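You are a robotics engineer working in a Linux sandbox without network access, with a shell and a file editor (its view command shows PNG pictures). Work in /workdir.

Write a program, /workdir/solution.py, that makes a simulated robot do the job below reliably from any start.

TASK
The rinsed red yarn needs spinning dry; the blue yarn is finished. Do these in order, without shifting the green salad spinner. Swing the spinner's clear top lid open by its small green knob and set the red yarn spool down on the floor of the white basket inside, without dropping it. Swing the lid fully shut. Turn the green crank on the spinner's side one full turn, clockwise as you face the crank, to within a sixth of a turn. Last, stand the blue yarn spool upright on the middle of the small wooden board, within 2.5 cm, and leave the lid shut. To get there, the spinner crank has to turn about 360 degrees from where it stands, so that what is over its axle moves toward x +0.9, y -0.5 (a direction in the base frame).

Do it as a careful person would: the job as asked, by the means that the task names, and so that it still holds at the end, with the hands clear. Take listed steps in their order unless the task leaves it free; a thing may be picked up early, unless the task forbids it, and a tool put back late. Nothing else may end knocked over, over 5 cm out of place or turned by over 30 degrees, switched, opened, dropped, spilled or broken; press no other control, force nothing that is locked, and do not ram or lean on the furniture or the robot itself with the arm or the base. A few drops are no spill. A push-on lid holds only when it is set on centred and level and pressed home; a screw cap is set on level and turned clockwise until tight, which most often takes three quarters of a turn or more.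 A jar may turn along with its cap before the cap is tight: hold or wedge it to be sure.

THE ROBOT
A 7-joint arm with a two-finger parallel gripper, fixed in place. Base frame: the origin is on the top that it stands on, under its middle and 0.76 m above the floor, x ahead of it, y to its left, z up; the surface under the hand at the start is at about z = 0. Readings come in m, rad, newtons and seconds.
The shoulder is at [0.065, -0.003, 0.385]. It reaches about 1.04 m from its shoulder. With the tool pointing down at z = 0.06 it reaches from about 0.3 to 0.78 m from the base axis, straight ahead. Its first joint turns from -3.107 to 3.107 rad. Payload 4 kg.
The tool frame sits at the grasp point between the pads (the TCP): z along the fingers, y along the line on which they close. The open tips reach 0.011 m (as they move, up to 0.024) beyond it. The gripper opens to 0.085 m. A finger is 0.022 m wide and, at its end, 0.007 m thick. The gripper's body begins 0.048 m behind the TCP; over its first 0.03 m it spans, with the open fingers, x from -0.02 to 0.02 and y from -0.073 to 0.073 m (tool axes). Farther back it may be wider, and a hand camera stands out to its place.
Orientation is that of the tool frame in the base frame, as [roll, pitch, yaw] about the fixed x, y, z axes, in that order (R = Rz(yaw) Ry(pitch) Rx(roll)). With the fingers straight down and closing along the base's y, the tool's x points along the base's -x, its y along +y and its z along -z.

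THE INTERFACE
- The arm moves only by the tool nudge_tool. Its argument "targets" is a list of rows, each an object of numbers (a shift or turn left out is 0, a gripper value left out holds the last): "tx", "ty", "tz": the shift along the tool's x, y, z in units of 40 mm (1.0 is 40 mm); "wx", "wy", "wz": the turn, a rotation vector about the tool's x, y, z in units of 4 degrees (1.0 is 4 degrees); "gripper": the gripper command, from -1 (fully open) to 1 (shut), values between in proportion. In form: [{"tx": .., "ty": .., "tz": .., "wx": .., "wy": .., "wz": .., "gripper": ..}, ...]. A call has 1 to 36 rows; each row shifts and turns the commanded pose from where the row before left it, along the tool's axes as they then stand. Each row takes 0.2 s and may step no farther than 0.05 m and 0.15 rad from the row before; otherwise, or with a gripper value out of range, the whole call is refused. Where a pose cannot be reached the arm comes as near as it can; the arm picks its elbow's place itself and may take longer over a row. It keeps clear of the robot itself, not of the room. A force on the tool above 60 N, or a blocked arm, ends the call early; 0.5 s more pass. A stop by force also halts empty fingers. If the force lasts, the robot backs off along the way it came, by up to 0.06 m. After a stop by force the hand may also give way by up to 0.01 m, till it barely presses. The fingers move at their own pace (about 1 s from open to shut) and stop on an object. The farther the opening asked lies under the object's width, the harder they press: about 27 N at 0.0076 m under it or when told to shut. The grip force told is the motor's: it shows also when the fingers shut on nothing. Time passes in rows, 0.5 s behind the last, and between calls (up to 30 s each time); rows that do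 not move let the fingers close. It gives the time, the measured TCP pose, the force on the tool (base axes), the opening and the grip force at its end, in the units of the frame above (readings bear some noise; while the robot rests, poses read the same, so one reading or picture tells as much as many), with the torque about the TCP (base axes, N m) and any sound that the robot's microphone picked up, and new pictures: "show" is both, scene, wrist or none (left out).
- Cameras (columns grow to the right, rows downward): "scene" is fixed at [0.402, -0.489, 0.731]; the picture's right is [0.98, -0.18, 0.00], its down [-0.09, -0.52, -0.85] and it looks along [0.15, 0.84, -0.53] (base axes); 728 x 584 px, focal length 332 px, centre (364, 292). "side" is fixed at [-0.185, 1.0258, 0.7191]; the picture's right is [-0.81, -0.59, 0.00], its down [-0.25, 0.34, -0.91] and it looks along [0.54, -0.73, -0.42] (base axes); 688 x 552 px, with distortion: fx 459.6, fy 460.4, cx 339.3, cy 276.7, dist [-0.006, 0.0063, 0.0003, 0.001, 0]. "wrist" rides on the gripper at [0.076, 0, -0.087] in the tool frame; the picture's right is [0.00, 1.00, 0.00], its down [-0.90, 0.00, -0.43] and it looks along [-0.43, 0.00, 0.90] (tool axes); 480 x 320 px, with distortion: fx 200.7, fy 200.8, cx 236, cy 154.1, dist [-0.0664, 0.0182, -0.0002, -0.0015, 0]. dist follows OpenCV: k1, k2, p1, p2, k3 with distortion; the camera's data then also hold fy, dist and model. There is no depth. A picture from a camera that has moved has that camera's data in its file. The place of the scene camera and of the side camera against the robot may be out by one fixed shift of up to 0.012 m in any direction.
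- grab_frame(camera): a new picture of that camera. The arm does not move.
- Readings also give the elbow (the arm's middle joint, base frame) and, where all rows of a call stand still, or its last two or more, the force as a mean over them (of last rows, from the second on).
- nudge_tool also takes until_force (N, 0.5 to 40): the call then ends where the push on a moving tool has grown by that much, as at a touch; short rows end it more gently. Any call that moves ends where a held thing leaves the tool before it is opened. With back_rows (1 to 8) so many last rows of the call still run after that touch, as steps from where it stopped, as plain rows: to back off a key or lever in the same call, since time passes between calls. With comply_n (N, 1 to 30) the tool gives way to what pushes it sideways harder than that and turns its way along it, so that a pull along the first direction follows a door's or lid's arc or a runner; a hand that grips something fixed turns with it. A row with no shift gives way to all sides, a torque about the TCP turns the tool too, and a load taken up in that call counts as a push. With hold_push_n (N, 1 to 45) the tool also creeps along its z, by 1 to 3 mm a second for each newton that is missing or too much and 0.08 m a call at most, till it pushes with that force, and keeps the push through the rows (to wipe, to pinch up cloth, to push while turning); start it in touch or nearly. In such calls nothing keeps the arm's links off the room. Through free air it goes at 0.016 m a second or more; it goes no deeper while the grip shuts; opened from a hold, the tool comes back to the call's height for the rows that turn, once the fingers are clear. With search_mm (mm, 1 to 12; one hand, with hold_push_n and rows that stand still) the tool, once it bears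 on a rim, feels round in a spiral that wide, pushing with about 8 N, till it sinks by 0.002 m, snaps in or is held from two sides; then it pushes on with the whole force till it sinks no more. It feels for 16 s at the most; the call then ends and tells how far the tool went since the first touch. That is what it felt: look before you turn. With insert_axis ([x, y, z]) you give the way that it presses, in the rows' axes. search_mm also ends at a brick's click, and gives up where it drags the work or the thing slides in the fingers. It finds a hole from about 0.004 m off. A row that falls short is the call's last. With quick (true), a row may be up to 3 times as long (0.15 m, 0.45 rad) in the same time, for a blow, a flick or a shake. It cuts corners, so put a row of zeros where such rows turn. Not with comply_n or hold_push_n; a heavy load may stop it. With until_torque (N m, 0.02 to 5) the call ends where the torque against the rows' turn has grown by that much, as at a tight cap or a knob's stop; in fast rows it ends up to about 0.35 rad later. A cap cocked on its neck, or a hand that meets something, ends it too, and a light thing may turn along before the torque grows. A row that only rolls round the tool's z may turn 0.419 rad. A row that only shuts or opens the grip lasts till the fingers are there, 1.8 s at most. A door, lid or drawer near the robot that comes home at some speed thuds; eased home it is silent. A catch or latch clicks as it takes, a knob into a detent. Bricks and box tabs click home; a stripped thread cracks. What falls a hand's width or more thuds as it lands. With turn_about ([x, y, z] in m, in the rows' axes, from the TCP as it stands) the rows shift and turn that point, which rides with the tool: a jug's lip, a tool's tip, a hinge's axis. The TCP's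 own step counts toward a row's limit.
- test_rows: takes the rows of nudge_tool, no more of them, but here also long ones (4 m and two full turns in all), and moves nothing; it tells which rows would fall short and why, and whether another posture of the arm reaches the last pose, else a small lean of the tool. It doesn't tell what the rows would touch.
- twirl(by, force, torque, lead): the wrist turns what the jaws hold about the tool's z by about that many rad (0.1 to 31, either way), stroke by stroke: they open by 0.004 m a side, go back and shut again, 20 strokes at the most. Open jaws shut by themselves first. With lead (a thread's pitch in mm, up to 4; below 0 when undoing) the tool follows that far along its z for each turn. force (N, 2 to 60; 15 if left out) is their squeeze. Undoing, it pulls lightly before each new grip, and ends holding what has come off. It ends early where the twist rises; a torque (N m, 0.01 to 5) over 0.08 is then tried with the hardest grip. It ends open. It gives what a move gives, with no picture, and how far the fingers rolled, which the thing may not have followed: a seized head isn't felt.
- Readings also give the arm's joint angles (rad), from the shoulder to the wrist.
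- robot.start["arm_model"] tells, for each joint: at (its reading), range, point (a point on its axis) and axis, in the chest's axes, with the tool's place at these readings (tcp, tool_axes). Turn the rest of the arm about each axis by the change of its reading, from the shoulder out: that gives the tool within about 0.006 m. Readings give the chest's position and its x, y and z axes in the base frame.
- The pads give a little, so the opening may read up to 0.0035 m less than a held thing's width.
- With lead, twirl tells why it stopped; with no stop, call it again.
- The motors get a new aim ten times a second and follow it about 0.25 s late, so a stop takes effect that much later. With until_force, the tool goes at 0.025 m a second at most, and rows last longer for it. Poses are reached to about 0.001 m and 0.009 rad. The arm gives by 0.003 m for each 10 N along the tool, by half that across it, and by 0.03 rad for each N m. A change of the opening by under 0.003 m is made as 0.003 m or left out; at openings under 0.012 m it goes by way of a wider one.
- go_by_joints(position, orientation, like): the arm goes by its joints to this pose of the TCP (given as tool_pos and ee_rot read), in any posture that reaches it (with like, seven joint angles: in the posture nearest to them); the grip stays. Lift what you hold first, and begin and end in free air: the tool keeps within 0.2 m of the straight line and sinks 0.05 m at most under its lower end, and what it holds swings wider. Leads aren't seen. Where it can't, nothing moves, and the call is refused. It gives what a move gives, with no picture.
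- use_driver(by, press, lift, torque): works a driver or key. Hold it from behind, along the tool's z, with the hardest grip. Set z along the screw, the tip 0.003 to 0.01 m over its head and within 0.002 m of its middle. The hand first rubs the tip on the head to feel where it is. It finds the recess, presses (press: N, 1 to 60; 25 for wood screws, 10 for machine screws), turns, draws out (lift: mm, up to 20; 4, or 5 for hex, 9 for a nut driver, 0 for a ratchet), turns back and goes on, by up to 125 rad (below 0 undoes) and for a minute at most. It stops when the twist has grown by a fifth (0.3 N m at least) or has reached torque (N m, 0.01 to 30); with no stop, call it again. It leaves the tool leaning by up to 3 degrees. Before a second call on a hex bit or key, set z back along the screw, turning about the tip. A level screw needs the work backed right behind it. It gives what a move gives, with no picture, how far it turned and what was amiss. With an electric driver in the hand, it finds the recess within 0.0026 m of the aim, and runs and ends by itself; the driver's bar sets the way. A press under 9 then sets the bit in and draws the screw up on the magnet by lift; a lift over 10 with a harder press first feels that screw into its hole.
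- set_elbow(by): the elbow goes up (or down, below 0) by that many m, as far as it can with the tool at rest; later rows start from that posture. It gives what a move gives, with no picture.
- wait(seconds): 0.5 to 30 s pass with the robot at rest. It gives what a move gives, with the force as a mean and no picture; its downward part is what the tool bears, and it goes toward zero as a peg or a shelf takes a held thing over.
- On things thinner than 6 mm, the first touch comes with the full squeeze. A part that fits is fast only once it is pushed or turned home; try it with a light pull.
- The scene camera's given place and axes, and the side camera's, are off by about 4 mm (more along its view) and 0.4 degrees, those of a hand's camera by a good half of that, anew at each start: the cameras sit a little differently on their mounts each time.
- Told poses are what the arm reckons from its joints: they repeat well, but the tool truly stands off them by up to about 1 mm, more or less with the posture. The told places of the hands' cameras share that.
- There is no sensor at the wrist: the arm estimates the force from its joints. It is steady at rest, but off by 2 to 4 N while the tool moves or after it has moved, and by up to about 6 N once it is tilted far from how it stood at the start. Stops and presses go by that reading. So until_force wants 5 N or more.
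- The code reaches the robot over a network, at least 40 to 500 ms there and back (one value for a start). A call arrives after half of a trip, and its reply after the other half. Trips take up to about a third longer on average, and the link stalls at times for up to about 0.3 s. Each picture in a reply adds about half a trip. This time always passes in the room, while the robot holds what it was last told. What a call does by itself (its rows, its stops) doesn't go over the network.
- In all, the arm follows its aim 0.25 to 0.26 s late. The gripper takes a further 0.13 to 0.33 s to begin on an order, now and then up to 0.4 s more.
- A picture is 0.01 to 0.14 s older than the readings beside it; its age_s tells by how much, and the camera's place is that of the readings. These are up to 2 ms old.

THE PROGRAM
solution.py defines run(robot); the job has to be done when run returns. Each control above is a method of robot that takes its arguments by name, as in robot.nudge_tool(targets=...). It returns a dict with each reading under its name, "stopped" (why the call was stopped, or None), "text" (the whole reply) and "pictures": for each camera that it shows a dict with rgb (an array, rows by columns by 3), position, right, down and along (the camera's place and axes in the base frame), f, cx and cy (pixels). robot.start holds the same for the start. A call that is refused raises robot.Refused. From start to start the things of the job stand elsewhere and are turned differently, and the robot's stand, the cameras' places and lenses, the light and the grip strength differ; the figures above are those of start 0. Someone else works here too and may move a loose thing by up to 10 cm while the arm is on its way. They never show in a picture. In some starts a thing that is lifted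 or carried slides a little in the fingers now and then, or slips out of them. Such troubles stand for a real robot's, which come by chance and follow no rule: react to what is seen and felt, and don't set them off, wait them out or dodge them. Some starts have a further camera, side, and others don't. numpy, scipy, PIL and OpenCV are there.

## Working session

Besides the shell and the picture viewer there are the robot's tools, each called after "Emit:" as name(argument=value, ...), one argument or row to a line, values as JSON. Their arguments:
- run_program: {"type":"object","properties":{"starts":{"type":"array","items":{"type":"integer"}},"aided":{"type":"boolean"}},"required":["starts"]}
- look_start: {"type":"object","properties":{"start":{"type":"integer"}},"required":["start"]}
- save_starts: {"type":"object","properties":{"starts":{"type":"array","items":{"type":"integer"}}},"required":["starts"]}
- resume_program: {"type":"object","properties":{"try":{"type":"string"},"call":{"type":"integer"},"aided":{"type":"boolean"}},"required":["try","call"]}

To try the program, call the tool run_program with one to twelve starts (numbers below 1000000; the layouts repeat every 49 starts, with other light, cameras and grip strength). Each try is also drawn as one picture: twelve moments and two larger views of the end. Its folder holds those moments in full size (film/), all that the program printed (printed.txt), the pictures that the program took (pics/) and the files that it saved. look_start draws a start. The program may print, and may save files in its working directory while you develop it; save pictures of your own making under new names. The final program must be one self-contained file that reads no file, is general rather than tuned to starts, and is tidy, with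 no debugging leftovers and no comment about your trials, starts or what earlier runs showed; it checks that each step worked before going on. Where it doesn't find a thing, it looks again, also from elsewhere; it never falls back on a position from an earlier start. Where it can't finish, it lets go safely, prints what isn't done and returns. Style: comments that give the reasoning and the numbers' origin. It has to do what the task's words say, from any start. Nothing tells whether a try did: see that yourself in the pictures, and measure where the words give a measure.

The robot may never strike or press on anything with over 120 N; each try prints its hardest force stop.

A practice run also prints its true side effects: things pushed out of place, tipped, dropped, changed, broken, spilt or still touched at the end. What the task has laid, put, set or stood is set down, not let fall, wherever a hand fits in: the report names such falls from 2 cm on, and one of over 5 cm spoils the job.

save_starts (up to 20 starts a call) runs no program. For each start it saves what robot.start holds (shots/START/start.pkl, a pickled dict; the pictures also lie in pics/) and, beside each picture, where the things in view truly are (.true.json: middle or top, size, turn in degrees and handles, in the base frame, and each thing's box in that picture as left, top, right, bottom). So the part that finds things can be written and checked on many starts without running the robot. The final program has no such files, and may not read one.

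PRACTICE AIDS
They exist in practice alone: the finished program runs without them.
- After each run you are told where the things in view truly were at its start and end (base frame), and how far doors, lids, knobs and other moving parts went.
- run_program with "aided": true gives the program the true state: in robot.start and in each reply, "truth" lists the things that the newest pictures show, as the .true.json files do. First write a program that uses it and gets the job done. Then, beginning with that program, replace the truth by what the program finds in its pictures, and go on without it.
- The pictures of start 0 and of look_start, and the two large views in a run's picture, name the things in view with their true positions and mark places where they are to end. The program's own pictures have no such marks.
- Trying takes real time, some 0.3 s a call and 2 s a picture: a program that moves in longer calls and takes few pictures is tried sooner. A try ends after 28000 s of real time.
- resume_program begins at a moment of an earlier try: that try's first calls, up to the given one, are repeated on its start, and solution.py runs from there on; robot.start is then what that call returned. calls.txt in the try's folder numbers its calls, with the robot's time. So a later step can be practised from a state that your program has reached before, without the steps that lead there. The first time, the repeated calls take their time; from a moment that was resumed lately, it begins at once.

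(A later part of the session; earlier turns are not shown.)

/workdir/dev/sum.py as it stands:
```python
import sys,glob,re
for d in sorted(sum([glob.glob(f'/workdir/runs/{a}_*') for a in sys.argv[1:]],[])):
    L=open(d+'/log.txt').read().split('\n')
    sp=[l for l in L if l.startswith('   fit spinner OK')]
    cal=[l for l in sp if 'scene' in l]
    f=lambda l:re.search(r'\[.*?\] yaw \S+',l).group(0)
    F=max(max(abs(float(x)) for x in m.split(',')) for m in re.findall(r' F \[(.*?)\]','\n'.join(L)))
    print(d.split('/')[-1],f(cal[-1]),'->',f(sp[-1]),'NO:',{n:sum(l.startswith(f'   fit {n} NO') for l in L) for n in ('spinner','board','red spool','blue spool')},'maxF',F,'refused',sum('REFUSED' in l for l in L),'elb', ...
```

Emit:
run_program(
  starts=[30066,40002,40005,40007,40010,40013,40016,40018,40023,40024,40039,40043],
)

```text
start 30066: the program ran to its end; ended at 482 s after 227 calls; force stops 0; side effects: none; picture: runs/041_start30066/film.png
truly, at the start (base frame, m): spinner lid middle [0.337, 0.392, 0.246], turned to -0.0 degrees (shut 0.0, open 95.0); yarn spool middle [0.078, 0.564, 0.045], turned -125.0 degrees; spinner basket top [0.339, 0.394, 0.119], turned -61.0 degrees; spinner crank middle [0.423, 0.241, 0.045], turned to -0.0 degrees (shut 0.0, open 360.0); yarn spool middle [0.443, 0.667, 0.045], turned 25.0 degrees; breakfast board middle [-0.021, 0.784, 0.006], turned -92.0 degrees
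truly, at the end (base frame, m): spinner lid middle [0.336, 0.389, 0.246], turned to -0.0 degrees (shut 0.0, open 95.0); yarn spool middle [0.335, 0.391, 0.164], turned -71.0 degrees; spinner basket top [0.338, 0.39, 0.119], turned -64.0 degrees; spinner crank middle [0.423, 0.238, 0.045], turned to 359.5 degrees (shut 0.0, open 360.0); yarn spool middle [-0.019, 0.784, 0.057], turned 115.0 degrees; breakfast board middle [-0.021, 0.784, 0.006], turned -92.0 degrees; spinner basket middle [0.338, 0.39, 0.146], turned to 2156.9 degrees (shut 0.0, open 360.0)
truly, parts that move: spinner lid turns from 0 (shut) to 95 (open) degrees: -0 at the start, -0 to 91.9 on the way, -0 at the end; spinner crank turns from 0 (shut) to 360 (open) degrees: -0 at the start, -0 to 359.5 on the way, 359.5 at the end; spinner basket turns from 0 (shut) to 360 (open) degrees: -0 at the start, -0 to -0 on the way, -0 at the end; spinner basket turns from 0 (shut) to 360 (open) degrees: -0 at the start, -0 to 1805.8 on the way, 1805.8 at the end; spinner basket turns from 0 (shut) to 360 (open) degrees: 0 at the start, 0 to 0.3 on the way, 0.3 at the end; spinner basket turns from 0 (shut) to 360 (open) degrees: 0.3 at the start, 0.3 to 0.3 on the way, 0.3 at the end; spinner basket turns from 0 (shut) to 360 (open) degrees: 1059.5 at the start, 1059.5 to 1443.7 on the way, 1443.7 at the end; spinner basket turns from 0 (shut) to 360 (open) degrees: 1805.8 at the start, 1805.8 to 2156.9 on the way, 2156.9 at the end
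All done.

start 40002: the program ran to its end; ended at 408 s after 184 calls; force stops 0; side effects: none; picture: runs/041_start40002/film.png
truly, at the start (base frame, m): spinner lid middle [0.533, 0.086, 0.246], turned to -0.0 degrees (shut 0.0, open 95.0); yarn spool middle [0.721, -0.028, 0.045], turned 45.0 degrees; spinner basket top [0.53, 0.088, 0.119], turned 64.0 degrees; spinner crank middle [0.607, 0.244, 0.045], turned to -0.0 degrees (shut 0.0, open 360.0); yarn spool middle [0.525, -0.33, 0.045], turned 26.0 degrees; breakfast board middle [0.885, -0.004, 0.006], turned 37.0 degrees
truly, at the end (base frame, m): spinner lid middle [0.533, 0.085, 0.246], turned to -0.0 degrees (shut 0.0, open 95.0); yarn spool middle [0.534, 0.085, 0.164], turned 79.0 degrees; spinner basket top [0.53, 0.086, 0.119], turned 71.0 degrees; spinner crank middle [0.608, 0.242, 0.045], turned to 361.2 degrees (shut 0.0, open 360.0); yarn spool middle [0.885, -0.003, 0.057], turned -22.0 degrees; breakfast board middle [0.885, -0.004, 0.006], turned 37.0 degrees; spinner basket middle [0.53, 0.086, 0.146], turned to 2167.2 degrees (shut 0.0, open 360.0); salad spinner middle [0.529, 0.09, 0.125], turned 64.0 degrees
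truly, parts that move: spinner lid turns from 0 (shut) to 95 (open) degrees: -0 at the start, -0 to 92.2 on the way, -0 at the end; spinner crank turns from 0 (shut) to 360 (open) degrees: -0 at the start, -0 to 361.2 on the way, 361.2 at the end; spinner basket turns from 0 (shut) to 360 (open) degrees: -0 at the start, -0 to -0 on the way, 0 at the end; spinner basket turns from 0 (shut) to 360 (open) degrees: -0 at the start, -0 to 1424.1 on the way, 1424.1 at the end; spinner basket turns from 0 (shut) to 360 (open) degrees: 680.6 at the start, 680.6 to 680.6 on the way, 680.6 at the end; spinner basket turns from 0 (shut) to 360 (open) degrees: 1780.4 at the start, 1780.4 to 2167.4 on the way, 2167.2 at the end
All done.

start 40005: the program ran to its end; ended at 391 s after 183 calls; force stops 0; side effects: none; picture: runs/041_start40005/film.png
truly, at the start (base frame, m): spinner lid middle [0.551, 0.083, 0.246], turned to -0.0 degrees (shut 0.0, open 95.0); yarn spool middle [0.866, 0.015, 0.045], turned 162.0 degrees; spinner basket top [0.549, 0.085, 0.119], turned 41.0 degrees; spinner crank middle [0.68, 0.2, 0.045], turned to -0.0 degrees (shut 0.0, open 360.0); yarn spool middle [0.617, -0.287, 0.045], turned -180.0 degrees; breakfast board middle [0.879, -0.172, 0.006], turned -54.0 degrees
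truly, at the end (base frame, m): spinner lid middle [0.553, 0.082, 0.246], turned to -0.0 degrees (shut 0.0, open 95.0); yarn spool middle [0.552, 0.093, 0.164], turned -123.0 degrees; spinner basket top [0.551, 0.084, 0.119], turned 2.0 degrees; spinner crank middle [0.679, 0.203, 0.045], turned to 353.5 degrees (shut 0.0, open 360.0); yarn spool middle [0.88, -0.173, 0.057], turned -81.0 degrees; breakfast board middle [0.879, -0.172, 0.006], turned -54.0 degrees; spinner basket middle [0.551, 0.084, 0.146], turned to 2120.9 degrees (shut 0.0, open 360.0); salad spinner middle [0.551, 0.087, 0.125], turned 41.0 degrees
truly, parts that move: spinner lid turns from 0 (shut) to 95 (open) degrees: -0 at the start, -0 to 92.6 on the way, -0 at the end; spinner crank turns from 0 (shut) to 360 (open) degrees: -0 at the start, -0 to 353.5 on the way, 353.5 at the end; spinner basket turns from 0 (shut) to 360 (open) degrees: -0 at the start, -0 to -0 on the way, 0 at the end; spinner basket turns from 0 (shut) to 360 (open) degrees: 0 at the start, -0.1 to 0 on the way, -0.1 at the end; spinner basket turns from 0 (shut) to 360 (open) degrees: -0.1 at the start, -0.1 to 705.5 on the way, 705.3 at the end; spinner basket turns from 0 (shut) to 360 (open) degrees: -0.1 at the start, -0.1 to 346.9 on the way, 346.9 at the end; spinner basket turns from 0 (shut) to 360 (open) degrees: 324.9 at the start, 324.9 to 324.9 on the way, 324.9 at the end; spinner basket turns from 0 (shut) to 360 (open) degrees: 705.3 at the start, 705 to 1436.2 on the way, 1436.2 at the end
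All done.

start 40007: the program ran to its end; ended at 427 s after 201 calls; force stops 0; side effects: none; picture: runs/041_start40007/film.png
truly, at the start (base frame, m): spinner lid middle [0.341, 0.129, 0.246], turned to -0.0 degrees (shut 0.0, open 95.0); yarn spool middle [0.654, 0.002, 0.045], turned -1.0 degrees; spinner basket top [0.34, 0.127, 0.119], turned 154.0 degrees; spinner crank middle [0.183, 0.202, 0.045], turned to -0.0 degrees (shut 0.0, open 360.0); yarn spool middle [0.521, -0.241, 0.045], turned -129.0 degrees; breakfast board middle [0.89, -0.008, 0.006], turned -136.0 degrees
truly, at the end (base frame, m): spinner lid middle [0.348, 0.131, 0.246], turned to -0.0 degrees (shut 0.0, open 95.0); yarn spool middle [0.347, 0.13, 0.164], turned 74.0 degrees; spinner basket top [0.346, 0.129, 0.119], turned 129.0 degrees; spinner crank middle [0.196, 0.217, 0.045], turned to 356.7 degrees (shut 0.0, open 360.0); yarn spool middle [0.892, -0.008, 0.057], turned 152.0 degrees; breakfast board middle [0.89, -0.008, 0.006], turned -136.0 degrees
truly, parts that move: spinner lid turns from 0 (shut) to 95 (open) degrees: -0 at the start, -0 to 92.5 on the way, -0 at the end; spinner crank turns from 0 (shut) to 360 (open) degrees: -0 at the start, -0 to 356.7 on the way, 356.7 at the end; spinner basket turns from 0 (shut) to 360 (open) degrees: -0 at the start, -0 to -0 on the way, -0 at the end; spinner basket turns from 0 (shut) to 360 (open) degrees: 0 at the start, 0 to 0 on the way, 0 at the end; spinner basket turns from 0 (shut) to 360 (open) degrees: -0 at the start, -0 to -0 on the way, 0 at the end; spinner basket turns from 0 (shut) to 360 (open) degrees: 0 at the start, 0 to 0 on the way, -0 at the end; spinner basket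 turns from 0 (shut) to 360 (open) degrees: 274.2 at the start, 274.2 to 292 on the way, 292 at the end; spinner basket turns from 0 (shut) to 360 (open) degrees: 294.2 at the start, 294.2 to 294.4 on the way, 294.4 at the end
All done.

start 40010: the program ran to its end; ended at 382 s after 192 calls; force stops 0; side effects: none; picture: runs/041_start40010/film.png
truly, at the start (base frame, m): spinner lid middle [0.657, 0.297, 0.246], turned to -0.0 degrees (shut 0.0, open 95.0); yarn spool middle [0.769, 0.051, 0.045], turned 132.0 degrees; spinner basket top [0.657, 0.294, 0.119], turned -177.0 degrees; spinner crank middle [0.483, 0.285, 0.045], turned to -0.0 degrees (shut 0.0, open 360.0); yarn spool middle [0.386, -0.02, 0.045], turned -26.0 degrees; breakfast board middle [0.719, -0.273, 0.006], turned 157.0 degrees
truly, at the end (base frame, m): spinner lid middle [0.657, 0.297, 0.246], turned to -0.0 degrees (shut 0.0, open 95.0); yarn spool middle [0.663, 0.294, 0.164], turned 61.0 degrees; spinner crank middle [0.483, 0.286, 0.045], turned to 361.5 degrees (shut 0.0, open 360.0); yarn spool middle [0.715, -0.273, 0.057], turned -158.0 degrees; breakfast board middle [0.719, -0.273, 0.006], turned 158.0 degrees
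truly, parts that move: spinner lid turns from 0 (shut) to 95 (open) degrees: -0 at the start, -0 to 93 on the way, -0 at the end; spinner crank turns from 0 (shut) to 360 (open) degrees: -0 at the start, -0 to 361.5 on the way, 361.5 at the end; spinner basket turns from 0 (shut) to 360 (open) degrees: -0 at the start, -0 to 2169.3 on the way, 2168.7 at the end; spinner basket turns from 0 (shut) to 360 (open) degrees: -0 at the start, -0 to 2168.7 on the way, 2168.7 at the end; spinner basket turns from 0 (shut) to 360 (open) degrees: 700.8 at the start, 700 to 1049.3 on the way, 1048.8 at the end
All done.

start 40013: the program ran to its end; ended at 494 s after 221 calls; force stops 0; side effects: none; picture: runs/041_start40013/film.png
truly, at the start (base frame, m): spinner lid middle [0.337, 0.392, 0.246], turned to -0.0 degrees (shut 0.0, open 95.0); yarn spool middle [0.078, 0.564, 0.045], turned -125.0 degrees; spinner basket top [0.339, 0.394, 0.119], turned -61.0 degrees; spinner crank middle [0.423, 0.241, 0.045], turned to -0.0 degrees (shut 0.0, open 360.0); yarn spool middle [0.443, 0.667, 0.045], turned 25.0 degrees; breakfast board middle [-0.021, 0.784, 0.006], turned -92.0 degrees
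truly, at the end (base frame, m): spinner lid middle [0.334, 0.394, 0.246], turned to -0.0 degrees (shut 0.0, open 95.0); yarn spool middle [0.337, 0.394, 0.164], turned -127.0 degrees; spinner basket top [0.336, 0.395, 0.119], turned -71.0 degrees; spinner crank middle [0.422, 0.243, 0.045], turned to 358.4 degrees (shut 0.0, open 360.0); yarn spool middle [-0.02, 0.786, 0.057], turned 107.0 degrees; breakfast board middle [-0.021, 0.784, 0.006], turned -92.0 degrees; spinner basket middle [0.336, 0.395, 0.146], turned to 2150.5 degrees (shut 0.0, open 360.0)
truly, parts that move: spinner lid turns from 0 (shut) to 95 (open) degrees: -0 at the start, -0 to 92.3 on the way, -0 at the end; spinner crank turns from 0 (shut) to 360 (open) degrees: -0 at the start, -0.2 to 358.4 on the way, 358.4 at the end; spinner basket turns from 0 (shut) to 360 (open) degrees: -0 at the start, -0 to -0 on the way, 0 at the end; spinner basket turns from 0 (shut) to 360 (open) degrees: 0 at the start, -1 to 0 on the way, -1 at the end; spinner basket turns from 0 (shut) to 360 (open) degrees: -1 at the start, -1 to -1 on the way, -1 at the end; spinner basket turns from 0 (shut) to 360 (open) degrees: -1 at the start, -1.2 to -1 on the way, -1.2 at the end; spinner basket turns from 0 (shut) to 360 (open) degrees: 337 at the start, 337 to 359.7 on the way, 358.7 at the end; spinner basket turns from 0 (shut) to 360 (open) degrees: 361.4 at the start, 361.4 to 361.4 on the way, 361.4 at the end
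All done.

start 40016: the program ran to its end; ended at 454 s after 207 calls; force stops 0; side effects: none; picture: runs/041_start40016/film.png
truly, at the start (base frame, m): spinner lid middle [0.317, 0.216, 0.246], turned to -0.0 degrees (shut 0.0, open 95.0); yarn spool middle [0.63, 0.452, 0.045], turned 90.0 degrees; spinner basket top [0.316, 0.213, 0.119], turned 163.0 degrees; spinner crank middle [0.149, 0.265, 0.045], turned to -0.0 degrees (shut 0.0, open 360.0); yarn spool middle [0.675, 0.047, 0.045], turned 61.0 degrees; breakfast board middle [0.72, 0.297, 0.006], turned -132.0 degrees; spinner basket middle [0.316, 0.213, 0.146], turned to -0.0 degrees (shut 0.0, open 360.0)
truly, at the end (base frame, m): spinner lid middle [0.318, 0.219, 0.246], turned to -0.0 degrees (shut 0.0, open 95.0); yarn spool middle [0.307, 0.23, 0.164], turned 139.0 degrees; spinner basket top [0.317, 0.217, 0.119], turned 139.0 degrees; spinner crank middle [0.153, 0.275, 0.045], turned to 356.6 degrees (shut 0.0, open 360.0); yarn spool middle [0.722, 0.298, 0.057], turned -179.0 degrees; breakfast board middle [0.72, 0.297, 0.006], turned -132.0 degrees; spinner basket middle [0.317, 0.217, 0.146], turned to 2139.8 degrees (shut 0.0, open 360.0); salad spinner middle [0.314, 0.215, 0.125], turned 159.0 degrees
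truly, parts that move: spinner lid turns from 0 (shut) to 95 (open) degrees: -0 at the start, -0 to 92.1 on the way, -0 at the end; spinner crank turns from 0 (shut) to 360 (open) degrees: -0 at the start, -0.1 to 356.8 on the way, 356.6 at the end; spinner basket turns from 0 (shut) to 360 (open) degrees: -0 at the start, -0.3 to -0 on the way, -0.3 at the end; spinner basket turns from 0 (shut) to 360 (open) degrees: -0.3 at the start, -0.7 to -0.3 on the way, -0.7 at the end; spinner basket turns from 0 (shut) to 360 (open) degrees: 344.3 at the start, 344.3 to 344.3 on the way, 344.3 at the end; spinner basket turns from 0 (shut) to 360 (open) degrees: 367.5 at the start, 363.4 to 368.1 on the way, 363.4 at the end; spinner basket turns from 0 (shut) to 360 (open) degrees: 686.1 at the start, 686.1 to 686.1 on the way, 686.1 at the end; spinner basket turns from 0 (shut) to 360 (open) degrees: 710.4 at the start, 705.2 to 713.4 on the way, 705.2 at the end
All done.

start 40018: the program ran to its end; ended at 378 s after 181 calls; force stops 0; side effects: none; picture: runs/041_start40018/film.png
truly, at the start (base frame, m): spinner lid middle [0.458, 0.031, 0.246], turned to -0.0 degrees (shut 0.0, open 95.0); yarn spool middle [0.695, 0.13, 0.045], turned -17.0 degrees; spinner crank middle [0.624, 0.085, 0.045], turned to -0.0 degrees (shut 0.0, open 360.0); yarn spool middle [0.749, -0.169, 0.045], turned 163.0 degrees; breakfast board middle [0.715, 0.28, 0.006], turned 178.0 degrees
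truly, at the end (base frame, m): spinner lid middle [0.458, 0.033, 0.246], turned to -0.0 degrees (shut 0.0, open 95.0); yarn spool middle [0.459, 0.035, 0.164], turned 17.0 degrees; spinner basket top [0.457, 0.036, 0.119], turned 11.0 degrees; spinner crank middle [0.624, 0.088, 0.045], turned to 359.0 degrees (shut 0.0, open 360.0); yarn spool middle [0.717, 0.283, 0.057], turned -146.0 degrees; breakfast board middle [0.715, 0.28, 0.006], turned 178.0 degrees; spinner basket middle [0.457, 0.036, 0.146], turned to 2153.9 degrees (shut 0.0, open 360.0); salad spinner middle [0.459, 0.039, 0.125], turned 17.0 degrees
truly, parts that move: spinner lid turns from 0 (shut) to 95 (open) degrees: -0 at the start, -0 to 92.1 on the way, -0 at the end; spinner crank turns from 0 (shut) to 360 (open) degrees: -0 at the start, -0 to 359 on the way, 359 at the end; spinner basket turns from 0 (shut) to 360 (open) degrees: -0 at the start, -0 to -0 on the way, 0 at the end; spinner basket turns from 0 (shut) to 360 (open) degrees: -0 at the start, -0 to 1431.2 on the way, 1431.2 at the end; spinner basket turns from 0 (shut) to 360 (open) degrees: 0 at the start, 0 to 0 on the way, 0 at the end; spinner basket turns from 0 (shut) to 360 (open) degrees: 1072.5 at the start, 1072.5 to 1073.9 on the way, 1073.9 at the end; spinner basket turns from 0 (shut) to 360 (open) degrees: 1769.1 at the start, 1769.1 to 2131.4 on the way, 2131.4 at the end; spinner basket turns from 0 (shut) to 360 (open) degrees: 2154 at the start, 2153.9 to 2154 on the way, 2153.9 at the end
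All done.

start 40023: the program ran to its end; ended at 516 s after 226 calls; force stops 0; side effects: none; picture: runs/041_start40023/film.png
truly, at the start (base frame, m): spinner lid middle [0.31, 0.151, 0.246], turned to -0.0 degrees (shut 0.0, open 95.0); yarn spool middle [0.27, 0.503, 0.045], turned -166.0 degrees; spinner basket top [0.307, 0.151, 0.119], turned 93.0 degrees; spinner crank middle [0.297, 0.325, 0.045], turned to -0.0 degrees (shut 0.0, open 360.0); yarn spool middle [0.456, 0.533, 0.045], turned -37.0 degrees; breakfast board middle [0.041, 0.813, 0.006], turned -125.0 degrees; spinner basket middle [0.307, 0.151, 0.146], turned to -0.0 degrees (shut 0.0, open 360.0)
truly, at the end (base frame, m): spinner lid middle [0.313, 0.152, 0.246], turned to -0.0 degrees (shut 0.0, open 95.0); yarn spool middle [0.307, 0.155, 0.164], turned 179.0 degrees; spinner crank middle [0.301, 0.326, 0.045], turned to 359.6 degrees (shut 0.0, open 360.0); yarn spool middle [0.041, 0.814, 0.057], turned -54.0 degrees; breakfast board middle [0.041, 0.813, 0.006], turned -125.0 degrees
truly, parts that move: spinner lid turns from 0 (shut) to 95 (open) degrees: -0 at the start, -0 to 92.3 on the way, -0 at the end; spinner crank turns from 0 (shut) to 360 (open) degrees: -0 at the start, -0.1 to 359.6 on the way, 359.6 at the end; spinner basket turns from 0 (shut) to 360 (open) degrees: -0 at the start, -0 to -0 on the way, -0 at the end; spinner basket turns from 0 (shut) to 360 (open) degrees: -0 at the start, -0.4 to 2157.6 on the way, 2157.6 at the end; spinner basket turns from 0 (shut) to 360 (open) degrees: -0 at the start, -0 to -0 on the way, -0 at the end; spinner basket turns from 0 (shut) to 360 (open) degrees: -0.4 at the start,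 -0.4 to -0.4 on the way, -0.4 at the end; spinner basket turns from 0 (shut) to 360 (open) degrees: -0.4 at the start, -0.4 to -0.4 on the way, -0.4 at the end; spinner basket turns from 0 (shut) to 360 (open) degrees: -0.4 at the start, -0.4 to -0.4 on the way, -0.4 at the end
All done.

start 40024: the program ran to its end; ended at 485 s after 214 calls; force stops 0; side effects: none; picture: runs/041_start40024/film.png
truly, at the start (base frame, m): spinner lid middle [0.377, 0.385, 0.546], turned to -0.0 degrees (shut 0.0, open 95.0); yarn spool middle [0.663, 0.215, 0.345], turned -179.0 degrees; spinner basket top [0.378, 0.382, 0.419], turned -171.0 degrees; spinner crank middle [0.206, 0.354, 0.345], turned to -0.0 degrees (shut 0.0, open 360.0); yarn spool middle [0.558, 0.005, 0.345], turned -167.0 degrees; breakfast board middle [0.779, 0.059, 0.306], turned 147.0 degrees; spinner basket middle [0.378, 0.382, 0.446], turned to -0.0 degrees (shut 0.0, open 360.0); salad spinner middle [0.376, 0.379, 0.425], turned -171.0 degrees
truly, at the end (base frame, m): spinner lid middle [0.377, 0.386, 0.546], turned to -0.0 degrees (shut 0.0, open 95.0); yarn spool middle [0.396, 0.389, 0.464], turned 146.0 degrees; spinner basket top [0.378, 0.383, 0.419], turned -161.0 degrees; spinner crank middle [0.206, 0.355, 0.345], turned to 361.6 degrees (shut 0.0, open 360.0); yarn spool middle [0.779, 0.058, 0.357], turned 153.0 degrees; breakfast board middle [0.779, 0.059, 0.306], turned 147.0 degrees
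truly, parts that move: spinner lid turns from 0 (shut) to 95 (open) degrees: -0 at the start, -0 to 92.4 on the way, -0 at the end; spinner crank turns from 0 (shut) to 360 (open) degrees: -0 at the start, -0 to 361.6 on the way, 361.6 at the end; spinner basket turns from 0 (shut) to 360 (open) degrees: -0 at the start, -0 to -0 on the way, -0 at the end; spinner basket turns from 0 (shut) to 360 (open) degrees: 0 at the start, 0 to 0 on the way, 0 at the end; spinner basket turns from 0 (shut) to 360 (open) degrees: -0 at the start, -0.1 to -0 on the way, -0.1 at the end; spinner basket turns from 0 (shut) to 360 (open) degrees: -0.1 at the start, -0.1 to 1621.8 on the way, 1621.8 at the end; spinner basket turns from 0 (shut) to 360 (open) degrees: 331.8 at the start, 331.8 to 1401.6 on the way, 1401.6 at the end; spinner basket turns from 0 (shut) to 360 (open) degrees: 655.7 at the start, 655.7 to 1033.2 on the way, 1030.1 at the end
All done.

start 40039: the program ran to its end; ended at 724 s after 293 calls; force stops 0; side effects: none; picture: runs/041_start40039/film.png
truly, at the start (base frame, m): spinner lid middle [0.615, 0.221, 0.546], turned to -0.0 degrees (shut 0.0, open 95.0); yarn spool middle [0.659, 0.02, 0.345], turned 114.0 degrees; spinner basket top [0.615, 0.224, 0.419], turned 3.0 degrees; spinner crank middle [0.789, 0.234, 0.345], turned to -0.0 degrees (shut 0.0, open 360.0); yarn spool middle [0.374, -0.01, 0.345], turned -178.0 degrees; breakfast board middle [0.851, -0.227, 0.306], turned -9.0 degrees; spinner basket middle [0.615, 0.224, 0.446], turned to -0.0 degrees (shut 0.0, open 360.0); salad spinner middle [0.617, 0.227, 0.425], turned 3.0 degrees
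truly, at the end (base frame, m): spinner lid middle [0.616, 0.223, 0.546], turned to -0.0 degrees (shut 0.0, open 95.0); yarn spool middle [0.624, 0.221, 0.464], turned 60.0 degrees; spinner basket top [0.615, 0.226, 0.419], turned -12.0 degrees; spinner crank middle [0.789, 0.24, 0.345], turned to 357.5 degrees (shut 0.0, open 360.0); yarn spool middle [0.851, -0.228, 0.357], turned 73.0 degrees; breakfast board middle [0.851, -0.227, 0.306], turned -9.0 degrees
truly, parts that move: spinner lid turns from 0 (shut) to 95 (open) degrees: -0 at the start, -0 to 92.7 on the way, -0 at the end; spinner crank turns from 0 (shut) to 360 (open) degrees: -0 at the start, -0.1 to 357.6 on the way, 357.5 at the end; spinner basket turns from 0 (shut) to 360 (open) degrees: -0 at the start, -0 to -0 on the way, 0 at the end; spinner basket turns from 0 (shut) to 360 (open) degrees: -0 at the start, -0 to -0 on the way, -0 at the end; spinner basket turns from 0 (shut) to 360 (open) degrees: -0 at the start, -0 to -0 on the way, 0 at the end; spinner basket turns from 0 (shut) to 360 (open) degrees: -0 at the start, -0 to 1830 on the way, 1829.4 at the end; spinner basket turns from 0 (shut) to 360 (open) degrees: 0 at the start, 0 to 0 on the way, 0 at the end; spinner basket turns from 0 (shut) to 360 (open) degrees: 0 at the start, -0.3 to 0 on the way, -0.3 at the end
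All done.

start 40043: the program ran to its end; ended at 462 s after 209 calls; force stops 0; side effects: none; picture: runs/041_start40043/film.png
truly, at the start (base frame, m): spinner lid middle [0.61, -0.051, 0.246], turned to -0.0 degrees (shut 0.0, open 95.0); yarn spool middle [0.697, -0.315, 0.045], turned -85.0 degrees; spinner crank middle [0.771, -0.118, 0.045], turned to -0.0 degrees (shut 0.0, open 360.0); yarn spool middle [0.371, -0.372, 0.045], turned -53.0 degrees; breakfast board middle [0.591, -0.518, 0.006], turned -94.0 degrees
truly, at the end (base frame, m): spinner lid middle [0.609, -0.052, 0.246], turned to -0.0 degrees (shut 0.0, open 95.0); yarn spool middle [0.611, -0.051, 0.164], turned -5.0 degrees; spinner basket top [0.61, -0.049, 0.119], turned -29.0 degrees; spinner crank middle [0.769, -0.122, 0.045], turned to 359.3 degrees (shut 0.0, open 360.0); yarn spool middle [0.594, -0.518, 0.057], turned -158.0 degrees; breakfast board middle [0.591, -0.518, 0.006], turned -93.0 degrees
truly, parts that move: spinner lid turns from 0 (shut) to 95 (open) degrees: -0 at the start, -0 to 91.8 on the way, -0 at the end; spinner crank turns from 0 (shut) to 360 (open) degrees: -0 at the start, -0 to 359.3 on the way, 359.3 at the end; spinner basket turns from 0 (shut) to 360 (open) degrees: -0 at the start, -0 to 2155.7 on the way, 2155.7 at the end; spinner basket turns from 0 (shut) to 360 (open) degrees: -0 at the start, -0 to -0 on the way, -0 at the end; spinner basket turns from 0 (shut) to 360 (open) degrees: -0 at the start, -0 to 1687.3 on the way, 1687.3 at the end; spinner basket turns from 0 (shut) to 360 (open) degrees: 1.8 at the start, 1.8 to 1.8 on the way, 1.8 at the end; spinner basket turns from 0 (shut) to 360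 (open) degrees: 815.2 at the start, 814.1 to 1175.8 on the way, 1175.8 at the end; spinner basket turns from 0 (shut) to 360 (open) degrees: 1927.8 at the start, 1927.8 to 1927.8 on the way, 1927.8 at the end
All done.
```

```bash
cd /workdir && python dev/sum.py 041 && cat src/p2_plan.py
```

```text
041_start30066 [ 0.338   0.3933 -0.0011] yaw -61.2 -> [ 0.3376  0.3902 -0.0011] yaw -59.9 NO: {'spinner': 0, 'board': 9, 'red spool': 0, 'blue spool': 23} maxF 5.4 refused 0 elb 0.106 lookouts 15 cpu 91.4
041_start40002 [ 0.5302  0.0854 -0.0005] yaw 64.2 -> [ 0.5296  0.0834 -0.0005] yaw 66.1 NO: {'spinner': 7, 'board': 0, 'red spool': 0, 'blue spool': 1} maxF 8.4 refused 0 elb 0.022 lookouts 0 cpu 52.1
041_start40005 [ 0.5508  0.083  -0.0014] yaw 41.3 -> [ 0.5529  0.0823 -0.0014] yaw 40.9 NO: {'spinner': 4, 'board': 0, 'red spool': 0, 'blue spool': 0} maxF 7.4 refused 0 elb 0.011 lookouts 0 cpu 51.4
041_start40007 [ 0.3399  0.1259 -0.0007] yaw 154.1 -> [ 0.3465  0.1278 -0.0007] yaw 148.6 NO: {'spinner': 0, 'board': 7, 'red spool': 0, 'blue spool': 0} maxF 7.0 refused 0 elb 0.294 lookouts 0 cpu 61.7
041_start40010 [0.6581 0.2943 0.0003] yaw -177.1 -> [0.6577 0.2966 0.0003] yaw -177.1 NO: {'spinner': 0, 'board': 0, 'red spool': 0, 'blue spool': 0} maxF 6.1 refused 0 elb 0.015 lookouts 0 cpu 48.9
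041_start40013 [0.337  0.3941 0.0001] yaw -61.4 -> [0.3349 0.396  0.0001] yaw -60.5 NO: {'spinner': 0, 'board': 0, 'red spool': 0, 'blue spool': 15} maxF 4.7 refused 0 elb 0.039 lookouts 11 cpu 87.1
041_start40016 [ 0.3175  0.2131 -0.001 ] yaw 162.7 -> [ 0.3187  0.2168 -0.001 ] yaw 159.3 NO: {'spinner': 1, 'board': 0, 'red spool': 0, 'blue spool': 5} maxF 6.5 refused 0 elb 0.018 lookouts 0 cpu 62.0
041_start40018 [ 0.4584  0.0337 -0.0013] yaw 17.2 -> [ 0.4591  0.0359 -0.0013] yaw 17.0 NO: {'spinner': 0, 'board': 0, 'red spool': 0, 'blue spool': 15} maxF 4.7 refused 0 elb 0.009 lookouts 0 cpu 61.1
041_start40023 [ 0.3074  0.15   -0.0008] yaw 93.5 -> [ 0.3103  0.1507 -0.0008] yaw 92.9 NO: {'spinner': 0, 'board': 19, 'red spool': 0, 'blue spool': 1} maxF 9.4 refused 0 elb 0.025 lookouts 14 cpu 76.1
041_start40024 [0.376  0.3836 0.2989] yaw -170.7 -> [0.3764 0.3849 0.2989] yaw -170.1 NO: {'spinner': 0, 'board': 1, 'red spool': 3, 'blue spool': 2} maxF 5.3 refused 1 elb 0.018 lookouts 0 cpu 81.0
041_start40039 [0.6139 0.2233 0.3008] yaw 3.2 -> [0.6169 0.2249 0.3008] yaw 4.6 NO: {'spinner': 5, 'board': 0, 'red spool': 0, 'blue spool': 9} maxF 9.0 refused 4 elb 0.012 lookouts 0 cpu 168.
041_start40043 [ 0.6121 -0.0497 -0.0004] yaw -23.7 -> [ 0.6119 -0.0518 -0.0004] yaw -25.5 NO: {'spinner': 0, 'board': 0, 'red spool': 1, 'blue spool': 0} maxF 6.0 refused 0 elb 0.009 lookouts 0 cpu 57.8
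# ------------------------------------------------------------------- model of the arm and table

def finger_tip(opening):
    """How far the tips reach past the TCP: they swing on links 0.0575 long as they close."""
    return 0.011 + np.sqrt(0.0575 ** 2 - (0.037 - (FULL_OPENING - opening) / 2) ** 2) - 0.044


def hand_spheres(opening):
    """Spheres (x, y, z, radius) in the tool frame that cover the hand, as the pictures show it."""
    face, tip = opening / 2, finger_tip(opening)
    inner, outer = np.array([face + 0.007, tip - 0.044]), np.array([face + 0.026, tip - 0.051])
    root, knuckle = np.array([0.013, -0.078]), np.array([0.060, -0.080])
    # The inner link is 0.039 wide and tapers towards the pad; the outer ones are 0.027 wide.
    links = ((0.009, *inner), (0.011, *(inner + root) / 2),
             (0.005, *outer), (0.006, *(outer + knuckle) / 2), (0.006, *knuckle))
    finger = np.array([(x, face + 0.0065, tip - back, 0.0065) for back in (0.006, 0.018, 0.031)
                       for x in (-0.005, 0.005)]
                      + [(side * x, y, z, 0.009) for x, y, z in links for side in (-1, 1)])
    body = ([(0, y, -0.068, 0.020) for y in (-0.01, 0.01)]                      # palm
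            + [(0, y, -0.090, 0.021) for y in (-0.025, 0.025)]
            + [(x, 0, -0.115, 0.015) for x in (-0.025, 0.025)]
            + [(0, 0, z, 0.043) for z in (-0.14, -0.175, -0.21)]                # wrist
            + [(-0.046, 0, z, 0.019) for z in (-0.096, -0.118)]                 # box on the back
            + [(0.085, 0, -0.104, 0.025), (0.052, 0, -0.122, 0.012)]            # camera, stalk
            + [(0.070, y, -0.163, 0.023) for y in (-0.028, 0, 0.028)])          # sensor housing
    return np.vstack([finger, finger * [1, -1, 1, 1], body])


class Arm:
    """The arm's kinematics, and how its controller shares a motion among the seven joints."""

    # The limits lie inside the real ones, and keep off the stretched elbow and the straight wrist,
    # where joints race.
    LOW = np.array([-2.6, -1.2, -2.4, 0.17, -2.85, 0.15, -2.92])
    HIGH = np.array([2.6, 2.1, 2.4, 2.48, 2.85, 2.0, 2.92])
    # At each bending joint the two links lie side by side.  Spheres that cover them, as the
    # pictures show: the joint, mm on along the arm, mm aside along the joint's axis, the radius.
    LINKS = np.array([
        (1, -1, 35, 55), (1, 0, -35, 55), (1, 50, -38, 48), (1, 100, -25, 48), (1, 155, -8, 50),
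        (1, 210, 0, 50), (3, -155, -8, 50), (3, -100, -25, 48), (3, -50, -38, 48), (3, -1, -35, 55),
        (3, 0, 35, 55), (3, 55, 38, 44), (3, 105, 25, 42), (3, 155, 8, 42), (3, 205, 0, 42),
        (5, -55, -12, 42), (5, -1, -20, 45), (5, 0, 20, 45), (5, 55, 12, 42)])
    LEVER = np.array([0.7, 0.7, 0.3, 0.5, 0.25, 0.35, 0.12])       # m that the hand goes per rad

    def __init__(self, start):
        model = start["arm_model"]
        self.at, self.tool = np.array(model["at"]), tool_pose(start)
        self.stops = np.transpose(model["range"])
        self.points = np.array(model["point"]) + start["chest position"]
        self.axes = np.array(model["axis"]) / norm(model["axis"])[:, None]
        crosses = [cross_matrix(axis) for axis in self.axes]
        self.twists = shift(self.points) @ crosses @ shift(-self.points)
        self.shoulder = np.array([*self.points[0, :2], self.points[1, 2]])
        self.lengths = norm(np.diff([*self.points[1::2], origin(self.tool)], axis=0))
        joint, (along, aside, self.radii) = self.LINKS[:, 0], self.LINKS[:, 1:].T / 1000
        self.link = joint - (along < 0)
        # The rolling joints' axes lie along the links, and point back to the base.
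        self.centres = (self.points[joint] + aside[:, None] * self.axes[joint]
                        - along[:, None] * self.axes[np.where(along < 0, joint - 1, joint + 1)])

    def moves(self, q):
        """How each link has moved from where it was at the start."""
        angle, twists = (q - self.at)[..., None, None], self.twists
        moves = np.eye(4) + np.sin(angle) * twists + (1 - np.cos(angle)) * (twists @ twists)
        for joint in range(1, 7):
            moves[..., joint, :, :] = moves[..., joint - 1, :, :] @ moves[..., joint, :, :]
        return moves

    def pose(self, q):
        return self.moves(q)[..., 6, :, :] @ self.tool

    def spheres(self, q, opening):
        """Spheres (x, y, z, radius) that cover the links and the hand."""
        moves, hand = self.moves(q), hand_spheres(opening)
        links = place(moves[..., self.link, :, :], self.centres[:, None])[..., 0, :]
        points = np.concatenate([links, place(moves[..., 6, :, :] @ self.tool, hand[:, :3])], -2)
        radii = np.r_[self.radii, hand[:, 3]]
        return np.concatenate([points, radii[:, None] + 0 * points[..., :1]], -1)

    def from_mount(self, points):
        """Distances from the robot's fixed parts, placed from the shoulder as the pictures show."""
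        p = points - self.shoulder
        return {"plate": from_box(p, (-0.15, 0.06), (-0.135, 0.215), (-0.307, -0.285)),
                "mast": np.minimum(from_cylinder(p - [-0.11, 0.165, 0], 0.025, -0.3, 0.5),
                                   from_box(p, (-0.11, -0.02), (0.105, 0.225), (0.44, 0.535))),
                "column": from_cylinder(p, 0.07, -0.4, 0.07)}

    def step(self, q, goal):
        """Like the controller, goes towards the goal by the least motion of the joints."""
        moves = self.moves(q)
        tool = moves[..., 6, :, :] @ self.tool
        axes = (moves[..., :3, :3] @ self.axes[..., None])[..., 0]
        arms = origin(tool)[..., None, :] - place(moves, self.points[:, None])[..., 0, :]
        rates = np.concatenate([np.cross(axes, arms), axes], -1)
        askew = np.cross(tool[..., :3, :3], goal[..., :3, :3], axis=-2).sum(-1) / 2
        miss = np.concatenate([origin(goal) - origin(tool), askew], -1)
        damped = np.swapaxes(rates, -1, -2) @ rates + 1e-5 * np.eye(6)
        return q + np.clip((rates @ np.linalg.solve(damped, miss[..., None]))[..., 0], -0.6, 0.6)

    def follow(self, q, poses):
        """The postures through which rows along these poses (... x steps x 4 x 4) lead."""
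        way = []
        for goal in np.moveaxis(poses, -3, 0):
            q = self.step(self.step(q, goal), goal)
            # Out of reach, the elbow's angle goes on below zero, so that the search can find back.
            way.append(q - np.eye(7)[3] * self.overreach(goal)[..., None])
        return np.stack(way, -2)

    def wrist(self, pose):
        return origin(pose) - self.lengths[2] * pose[..., :3, 2] - self.shoulder

    def overreach(self, pose):
        return (norm(self.wrist(pose)) > self.lengths[:2].sum()) * 4 * norm(self.wrist(pose))

    def posture(self, pose, q3):
        """Joint angles for tool poses, with the elbow swung aside by joint 3.

        The closed form leaves out the links' small sideways offsets; follow makes up for them.
        """
        (upper, fore, _), wrist = self.lengths, self.wrist(pose)
        stretch = (norm(wrist) ** 2 - upper ** 2 - fore ** 2) / (2 * upper * fore)
        q4 = np.arccos(np.clip(stretch, -1, np.cos(self.LOW[3])))
        out, radius = fore * np.sin(q4), norm(wrist[..., :2])
        aside = np.arcsin(np.clip(out * np.sin(q3) / radius, -1, 1))
        q1 = np.arctan2(wrist[..., 1], wrist[..., 0]) + aside
        q2 = (np.arctan2(radius * np.cos(aside), wrist[..., 2])
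              - np.arctan2(out * np.cos(q3), upper + fore * np.cos(q4)))
        rest = turn(Y, -q4) @ turn(Z, q3) @ turn(Y, -q2) @ turn(Z, -q1) @ pose
        q5 = -np.arctan2(rest[..., 1, 2], rest[..., 0, 2])
        q6 = np.arccos(np.clip(rest[..., 2, 2], -1, 1))
        q7 = np.arctan2(rest[..., 2, 1], rest[..., 2, 0])
        q = np.stack([q1, q2, q3 + 0 * q1, q4, q5, q6, q7], -1)
        return self.follow(q, pose[..., None, :, :])[..., 0, :]


BLOCKED = 100.0
UPRIGHT = np.array([0, 0, 0, 0.3, 0, 0.3, 0])       # just short of straight at elbow and wrist


def tightness(room):
    """Sums what it costs to have this much room: ever more as it runs out, and then BLOCKED."""
    return np.where(room > 0, -np.log1p(-0.998 / np.exp(abs(room))), BLOCKED * (1 - room)).sum(-1)


def best(cost, what, *bounds):
    """The cheapest free way; where a search finds only a tight one or none, it tries harder."""
    found = []
    for count, enough in ((1500, 4), (7500, 8), (40000, BLOCKED)):
        found.append(search(cost, *zip(*bounds), count))
        choice, total = min(found, key=lambda result: result[1])
        if total < enough:
            return choice
    raise NoRoom(f"the arm has no room to {what}")


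class World:
    """What is known to stand on the table, and what it costs the arm to come near it."""

    def __init__(self, arm):
        self.arm = arm
        self.things = {}            # poses of "spinner", "red spool", "blue spool" and "board"
        self.lid = self.crank = 0.0
        self.held = None            # the pose in the hand of a spool that is being carried

    @property
    def spinner(self):
        return self.things["spinner"]

    @property
    def table(self):
        return origin(self.spinner)[2]

    def layout(self):
        """Points that mark where the things are, the lid included."""
        marks = {name: origin(pose) for name, pose in self.things.items()}
        return {**marks, "lid": origin(self.spinner @ knob_pose(self.lid))}

    def differs(self, layout):
        """Whether anything has moved by more than the pictures' noise could explain."""
        return any(norm(point - layout.get(name, np.inf)) > 0.015
                   for name, point in self.layout().items())

    def resting(self, name, x, y, yaw, lying):
        """Poses of a thing at rest at these places; a spool may be in the basket or on a board."""
        points = np.stack([x, y, self.table + 0 * x], -1)
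        if "spool" in name:
            on_board = self.distances(points + 0.005 * Z, self.lid, self.crank).get("board", 1) < 0
            in_basket = norm(points - origin(self.spinner)) < BASKET_RADIUS
            points[..., 2] += (np.where(in_basket, BASKET_FLOOR, BOARD_TOP * on_board)
                               + np.where(lying, SPOOL_RADIUS, SPOOL_HALF))
        return shift(points) @ turn(Z, yaw) @ turn(Y, lying * 90 * DEG)

    def settled(self, name, pose):
        """The pose at rest that is nearest to the given one."""
        lying = abs(pose[2:3, 2]) < 0.7
        heading = pose[:, 2 if lying[0] else 0]
        return self.resting(name, *pose[:2, 3:], np.arctan2(heading[1], heading[0]), lying)[0]

    def distances(self, points, lid, crank):
        """Signed distances of points (N x M x 3) from each thing and each part of the spinner."""
        found = {}
        for name, pose in self.things.items():
            p = local(pose, points)
            if name == "board":
                found[name] = from_box(p, *((-h, h) for h in BOARD_HALF), (0, BOARD_TOP))
            elif name != "spinner":
                found[name] = from_cylinder(p, SPOOL_RADIUS, -SPOOL_HALF, SPOOL_HALF)
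            else:
                on_lid, on_handle = local(swing(HINGE, lid), p), local(handle_pose(crank), p)
                found.update(
                    table=p[..., 2],
                    bowl=np.maximum(from_cylinder(p, WALL_RADIUS, 0, RIM_HEIGHT),
                                    -from_cylinder(p, BASKET_RADIUS, BASKET_FLOOR, 1)),
                    mat=from_box(p, (-0.135, 0.135), (-0.135, 0.135), (0, 0.012)),
                    hinge=from_box(p, (-0.03, 0.03), (0.12, 0.141), (0.2, LID_TOP)),
                    gear=from_box(p, (0.11, 0.141), (-0.025, 0.025), (0.072, 0.114)),
                    lid=from_cylinder(on_lid, WALL_RADIUS, RIM_HEIGHT, LID_TOP),
                    knob=from_cylinder(on_lid - KNOB_END, KNOB_RADIUS, -KNOB_LENGTH, 0),
                    crank=from_box(on_handle, (-0.077, 0.01), (-0.012, 0.012), (-0.077, -0.063)),
                    handle=from_cylinder(on_handle, HANDLE_RADIUS, -HANDLE_LENGTH, 0))
        return found

    def gaps(self, q, lid, crank, held, opening=FULL_OPENING, skip=None):
        """The room that each thing leaves to the links, and to the hand with what it holds."""
        spheres = self.arm.spheres(q, opening)
        if held is not None:
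            rims = np.vstack([ring(SPOOL_RADIUS - 0.006, z, 8) for z in (-0.039, 0, 0.039)])
            rims = np.insert(place(self.arm.pose(q) @ held, rims), 3, 0.007, -1)
            spheres = np.concatenate([spheres, rims], 1)
        points, radii, links = spheres[..., :3], spheres[0, :, 3], len(Arm.LINKS)
        found = {**self.distances(points, lid, crank), **self.arm.from_mount(points)}
        found.pop(skip, None)
        found["column"][:, :links] = 1          # the links grow out of it
        room = np.stack(list(found.values()), 1) - radii
        return room[..., :links].min(-1), room[..., links:].min(-1)

    def cost(self, q, berth=0.007, limits=(Arm.LOW, Arm.HIGH), lid=None, crank=None, held=None,
             **state):
        """Cost of postures (ways x steps x 7); it rises within berth of things and near limits."""
        cost = tightness(np.minimum(q - limits[0], limits[1] - q) / 0.1)
        # Only ways within the limits are worth the test for collisions; the others rank behind.
        good = np.broadcast_to((cost < BLOCKED).all(-1, keepdims=True), cost.shape)
        if good.any():
            lid = np.broadcast_to(self.lid if lid is None else lid, cost.shape)[good]
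            crank = np.broadcast_to(self.crank if crank is None else crank, cost.shape)[good]
            if held is not None:
                held = np.broadcast_to(held, cost.shape + (4, 4))[good]
            links, hand = self.gaps(q[good], lid, crank, held, **state)
            # The real elbow may be 0.02 from the model's, so the links keep farther off.
            cost[good] += tightness(hand / berth) + 3 * tightness(links / (berth + 0.007))
        return np.where(good, cost, cost + 5 * BLOCKED)

    def way_cost(self, q, *legs):
        """Cost of ways from the postures q along legs, each given as (poses, state of things)."""
        total = 0
        for poses, state in legs:
            way = self.arm.follow(q, poses)
            cost, q = self.cost(way, **state), way[:, -1]
            # With the upper arm upright and joint 3 square, the elbow may pass on either side.
            cost += tightness((np.hypot(np.sin(way[..., 1:2]), np.cos(way[..., 2:3])) - 0.25) / 0.1)
            flips = (abs(np.diff(way, axis=1)) > 0.9).any((1, 2))
            total += (cost.max(1) + cost.mean(1)) / 2 + BLOCKED * (flips | (cost.max(1) > BLOCKED))
        return total

    def roadmap(self, start, goal, opening):
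        """Postures from one to another, with straight legs between that give things a wide berth.

        They are picked among random ones.  Only the legs that lie on the shortest way so far are
        tested, until that way consists of tested legs alone.
        """
        def cost(q):
            return self.cost(q[:, None], 0.03, held=self.held, opening=opening)

        # The arm may have come to rest in touch with something, and has to be let out of that.
        limit, lever = BLOCKED + cost(start[None]).max(), self.arm.LEVER
        for count in (40, 100, 200):
            # Each node is the roomiest of a cluster, so that tight spots get their share of nodes.
            clusters = (RANDOM.normal(start + along * (goal - start),
                                      RANDOM.uniform(0.02, 0.25) / lever.clip(0.4), (20, 7))
                        for along in np.linspace(-0.5, 1.5, count).clip(0, 1))
            nodes = np.array([start, goal, *(q[cost(q).argmin()] for q in clusters)])
            lengths, nearness = norm((nodes[:, None] - nodes) * lever), cost(nodes).clip(0, 3)
            weights, tested = (lengths + 0.05) * (1 + nearness + nearness.T), set()
            while True:
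                total, before = dijkstra(weights, indices=1, return_predecessors=True)
                if np.isinf(total[0]):
                    break
                path = [0]
                while path[-1] != 1:
                    path.append(before[path[-1]])
                untested = set(zip(path, path[1:])) - tested
                if not untested:
                    return nodes[path]
                for i, j in untested:
                    leg = cost(np.linspace(nodes[i], nodes[j], 3 + int(lengths[i, j] / 0.015)))
                    # Squared, a short but tight pass outweighs a long way round.
                    factor = 1 + 3 * np.mean(leg ** 2) if leg.max() < limit else np.inf
                    weights[i, j] = weights[j, i] = (lengths[i, j] + 0.05) * factor
                    tested.update([(i, j), (j, i)])
        raise NoRoom("there is no free way for the arm")

    def unfolding(self, start, opening):
        """Postures that lead the arm clear of what is near, then upright, then round to the front.

        Upright, the wrist can be bent over to its other side, and the arm passes above the mast.
        """
        def corners(*offsets):
            clear = start + np.pad(np.hstack(offsets), ((0, 0), (0, 3)))
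            upright = np.where(np.arange(7) % 2, UPRIGHT, clear)
            return np.stack([start + 0 * clear, clear, upright, UPRIGHT + 0 * clear], 1)

        def cost(*offsets):
            # The first few steps are left out, as the arm may begin in touch with something.
            q = corners(*offsets)
            way = np.hstack([np.linspace(q[:, i], q[:, i + 1], 12, axis=1) for i in range(3)])
            steps = self.cost(way[:, 3:], 0.03, self.arm.stops, held=self.held, opening=opening)
            return steps.max(1) + norm(np.hstack(offsets))

        return corners(*best(cost, "stand upright", *[(-0.5, 0.5)] * 4)[:, None, None])[0]

    def route(self, start, goal, opening):
        """Postures from one to another; a twisted or hemmed-in arm goes by way of standing up."""
        if np.all((start > Arm.LOW - 0.15) & (start < Arm.HIGH + 0.15)):
            with contextlib.suppress(NoRoom):
                return self.roadmap(start, goal, opening)
        rising = self.unfolding(start, opening)
        return np.vstack([rising[:-1], self.roadmap(rising[-1], goal, opening)])
```

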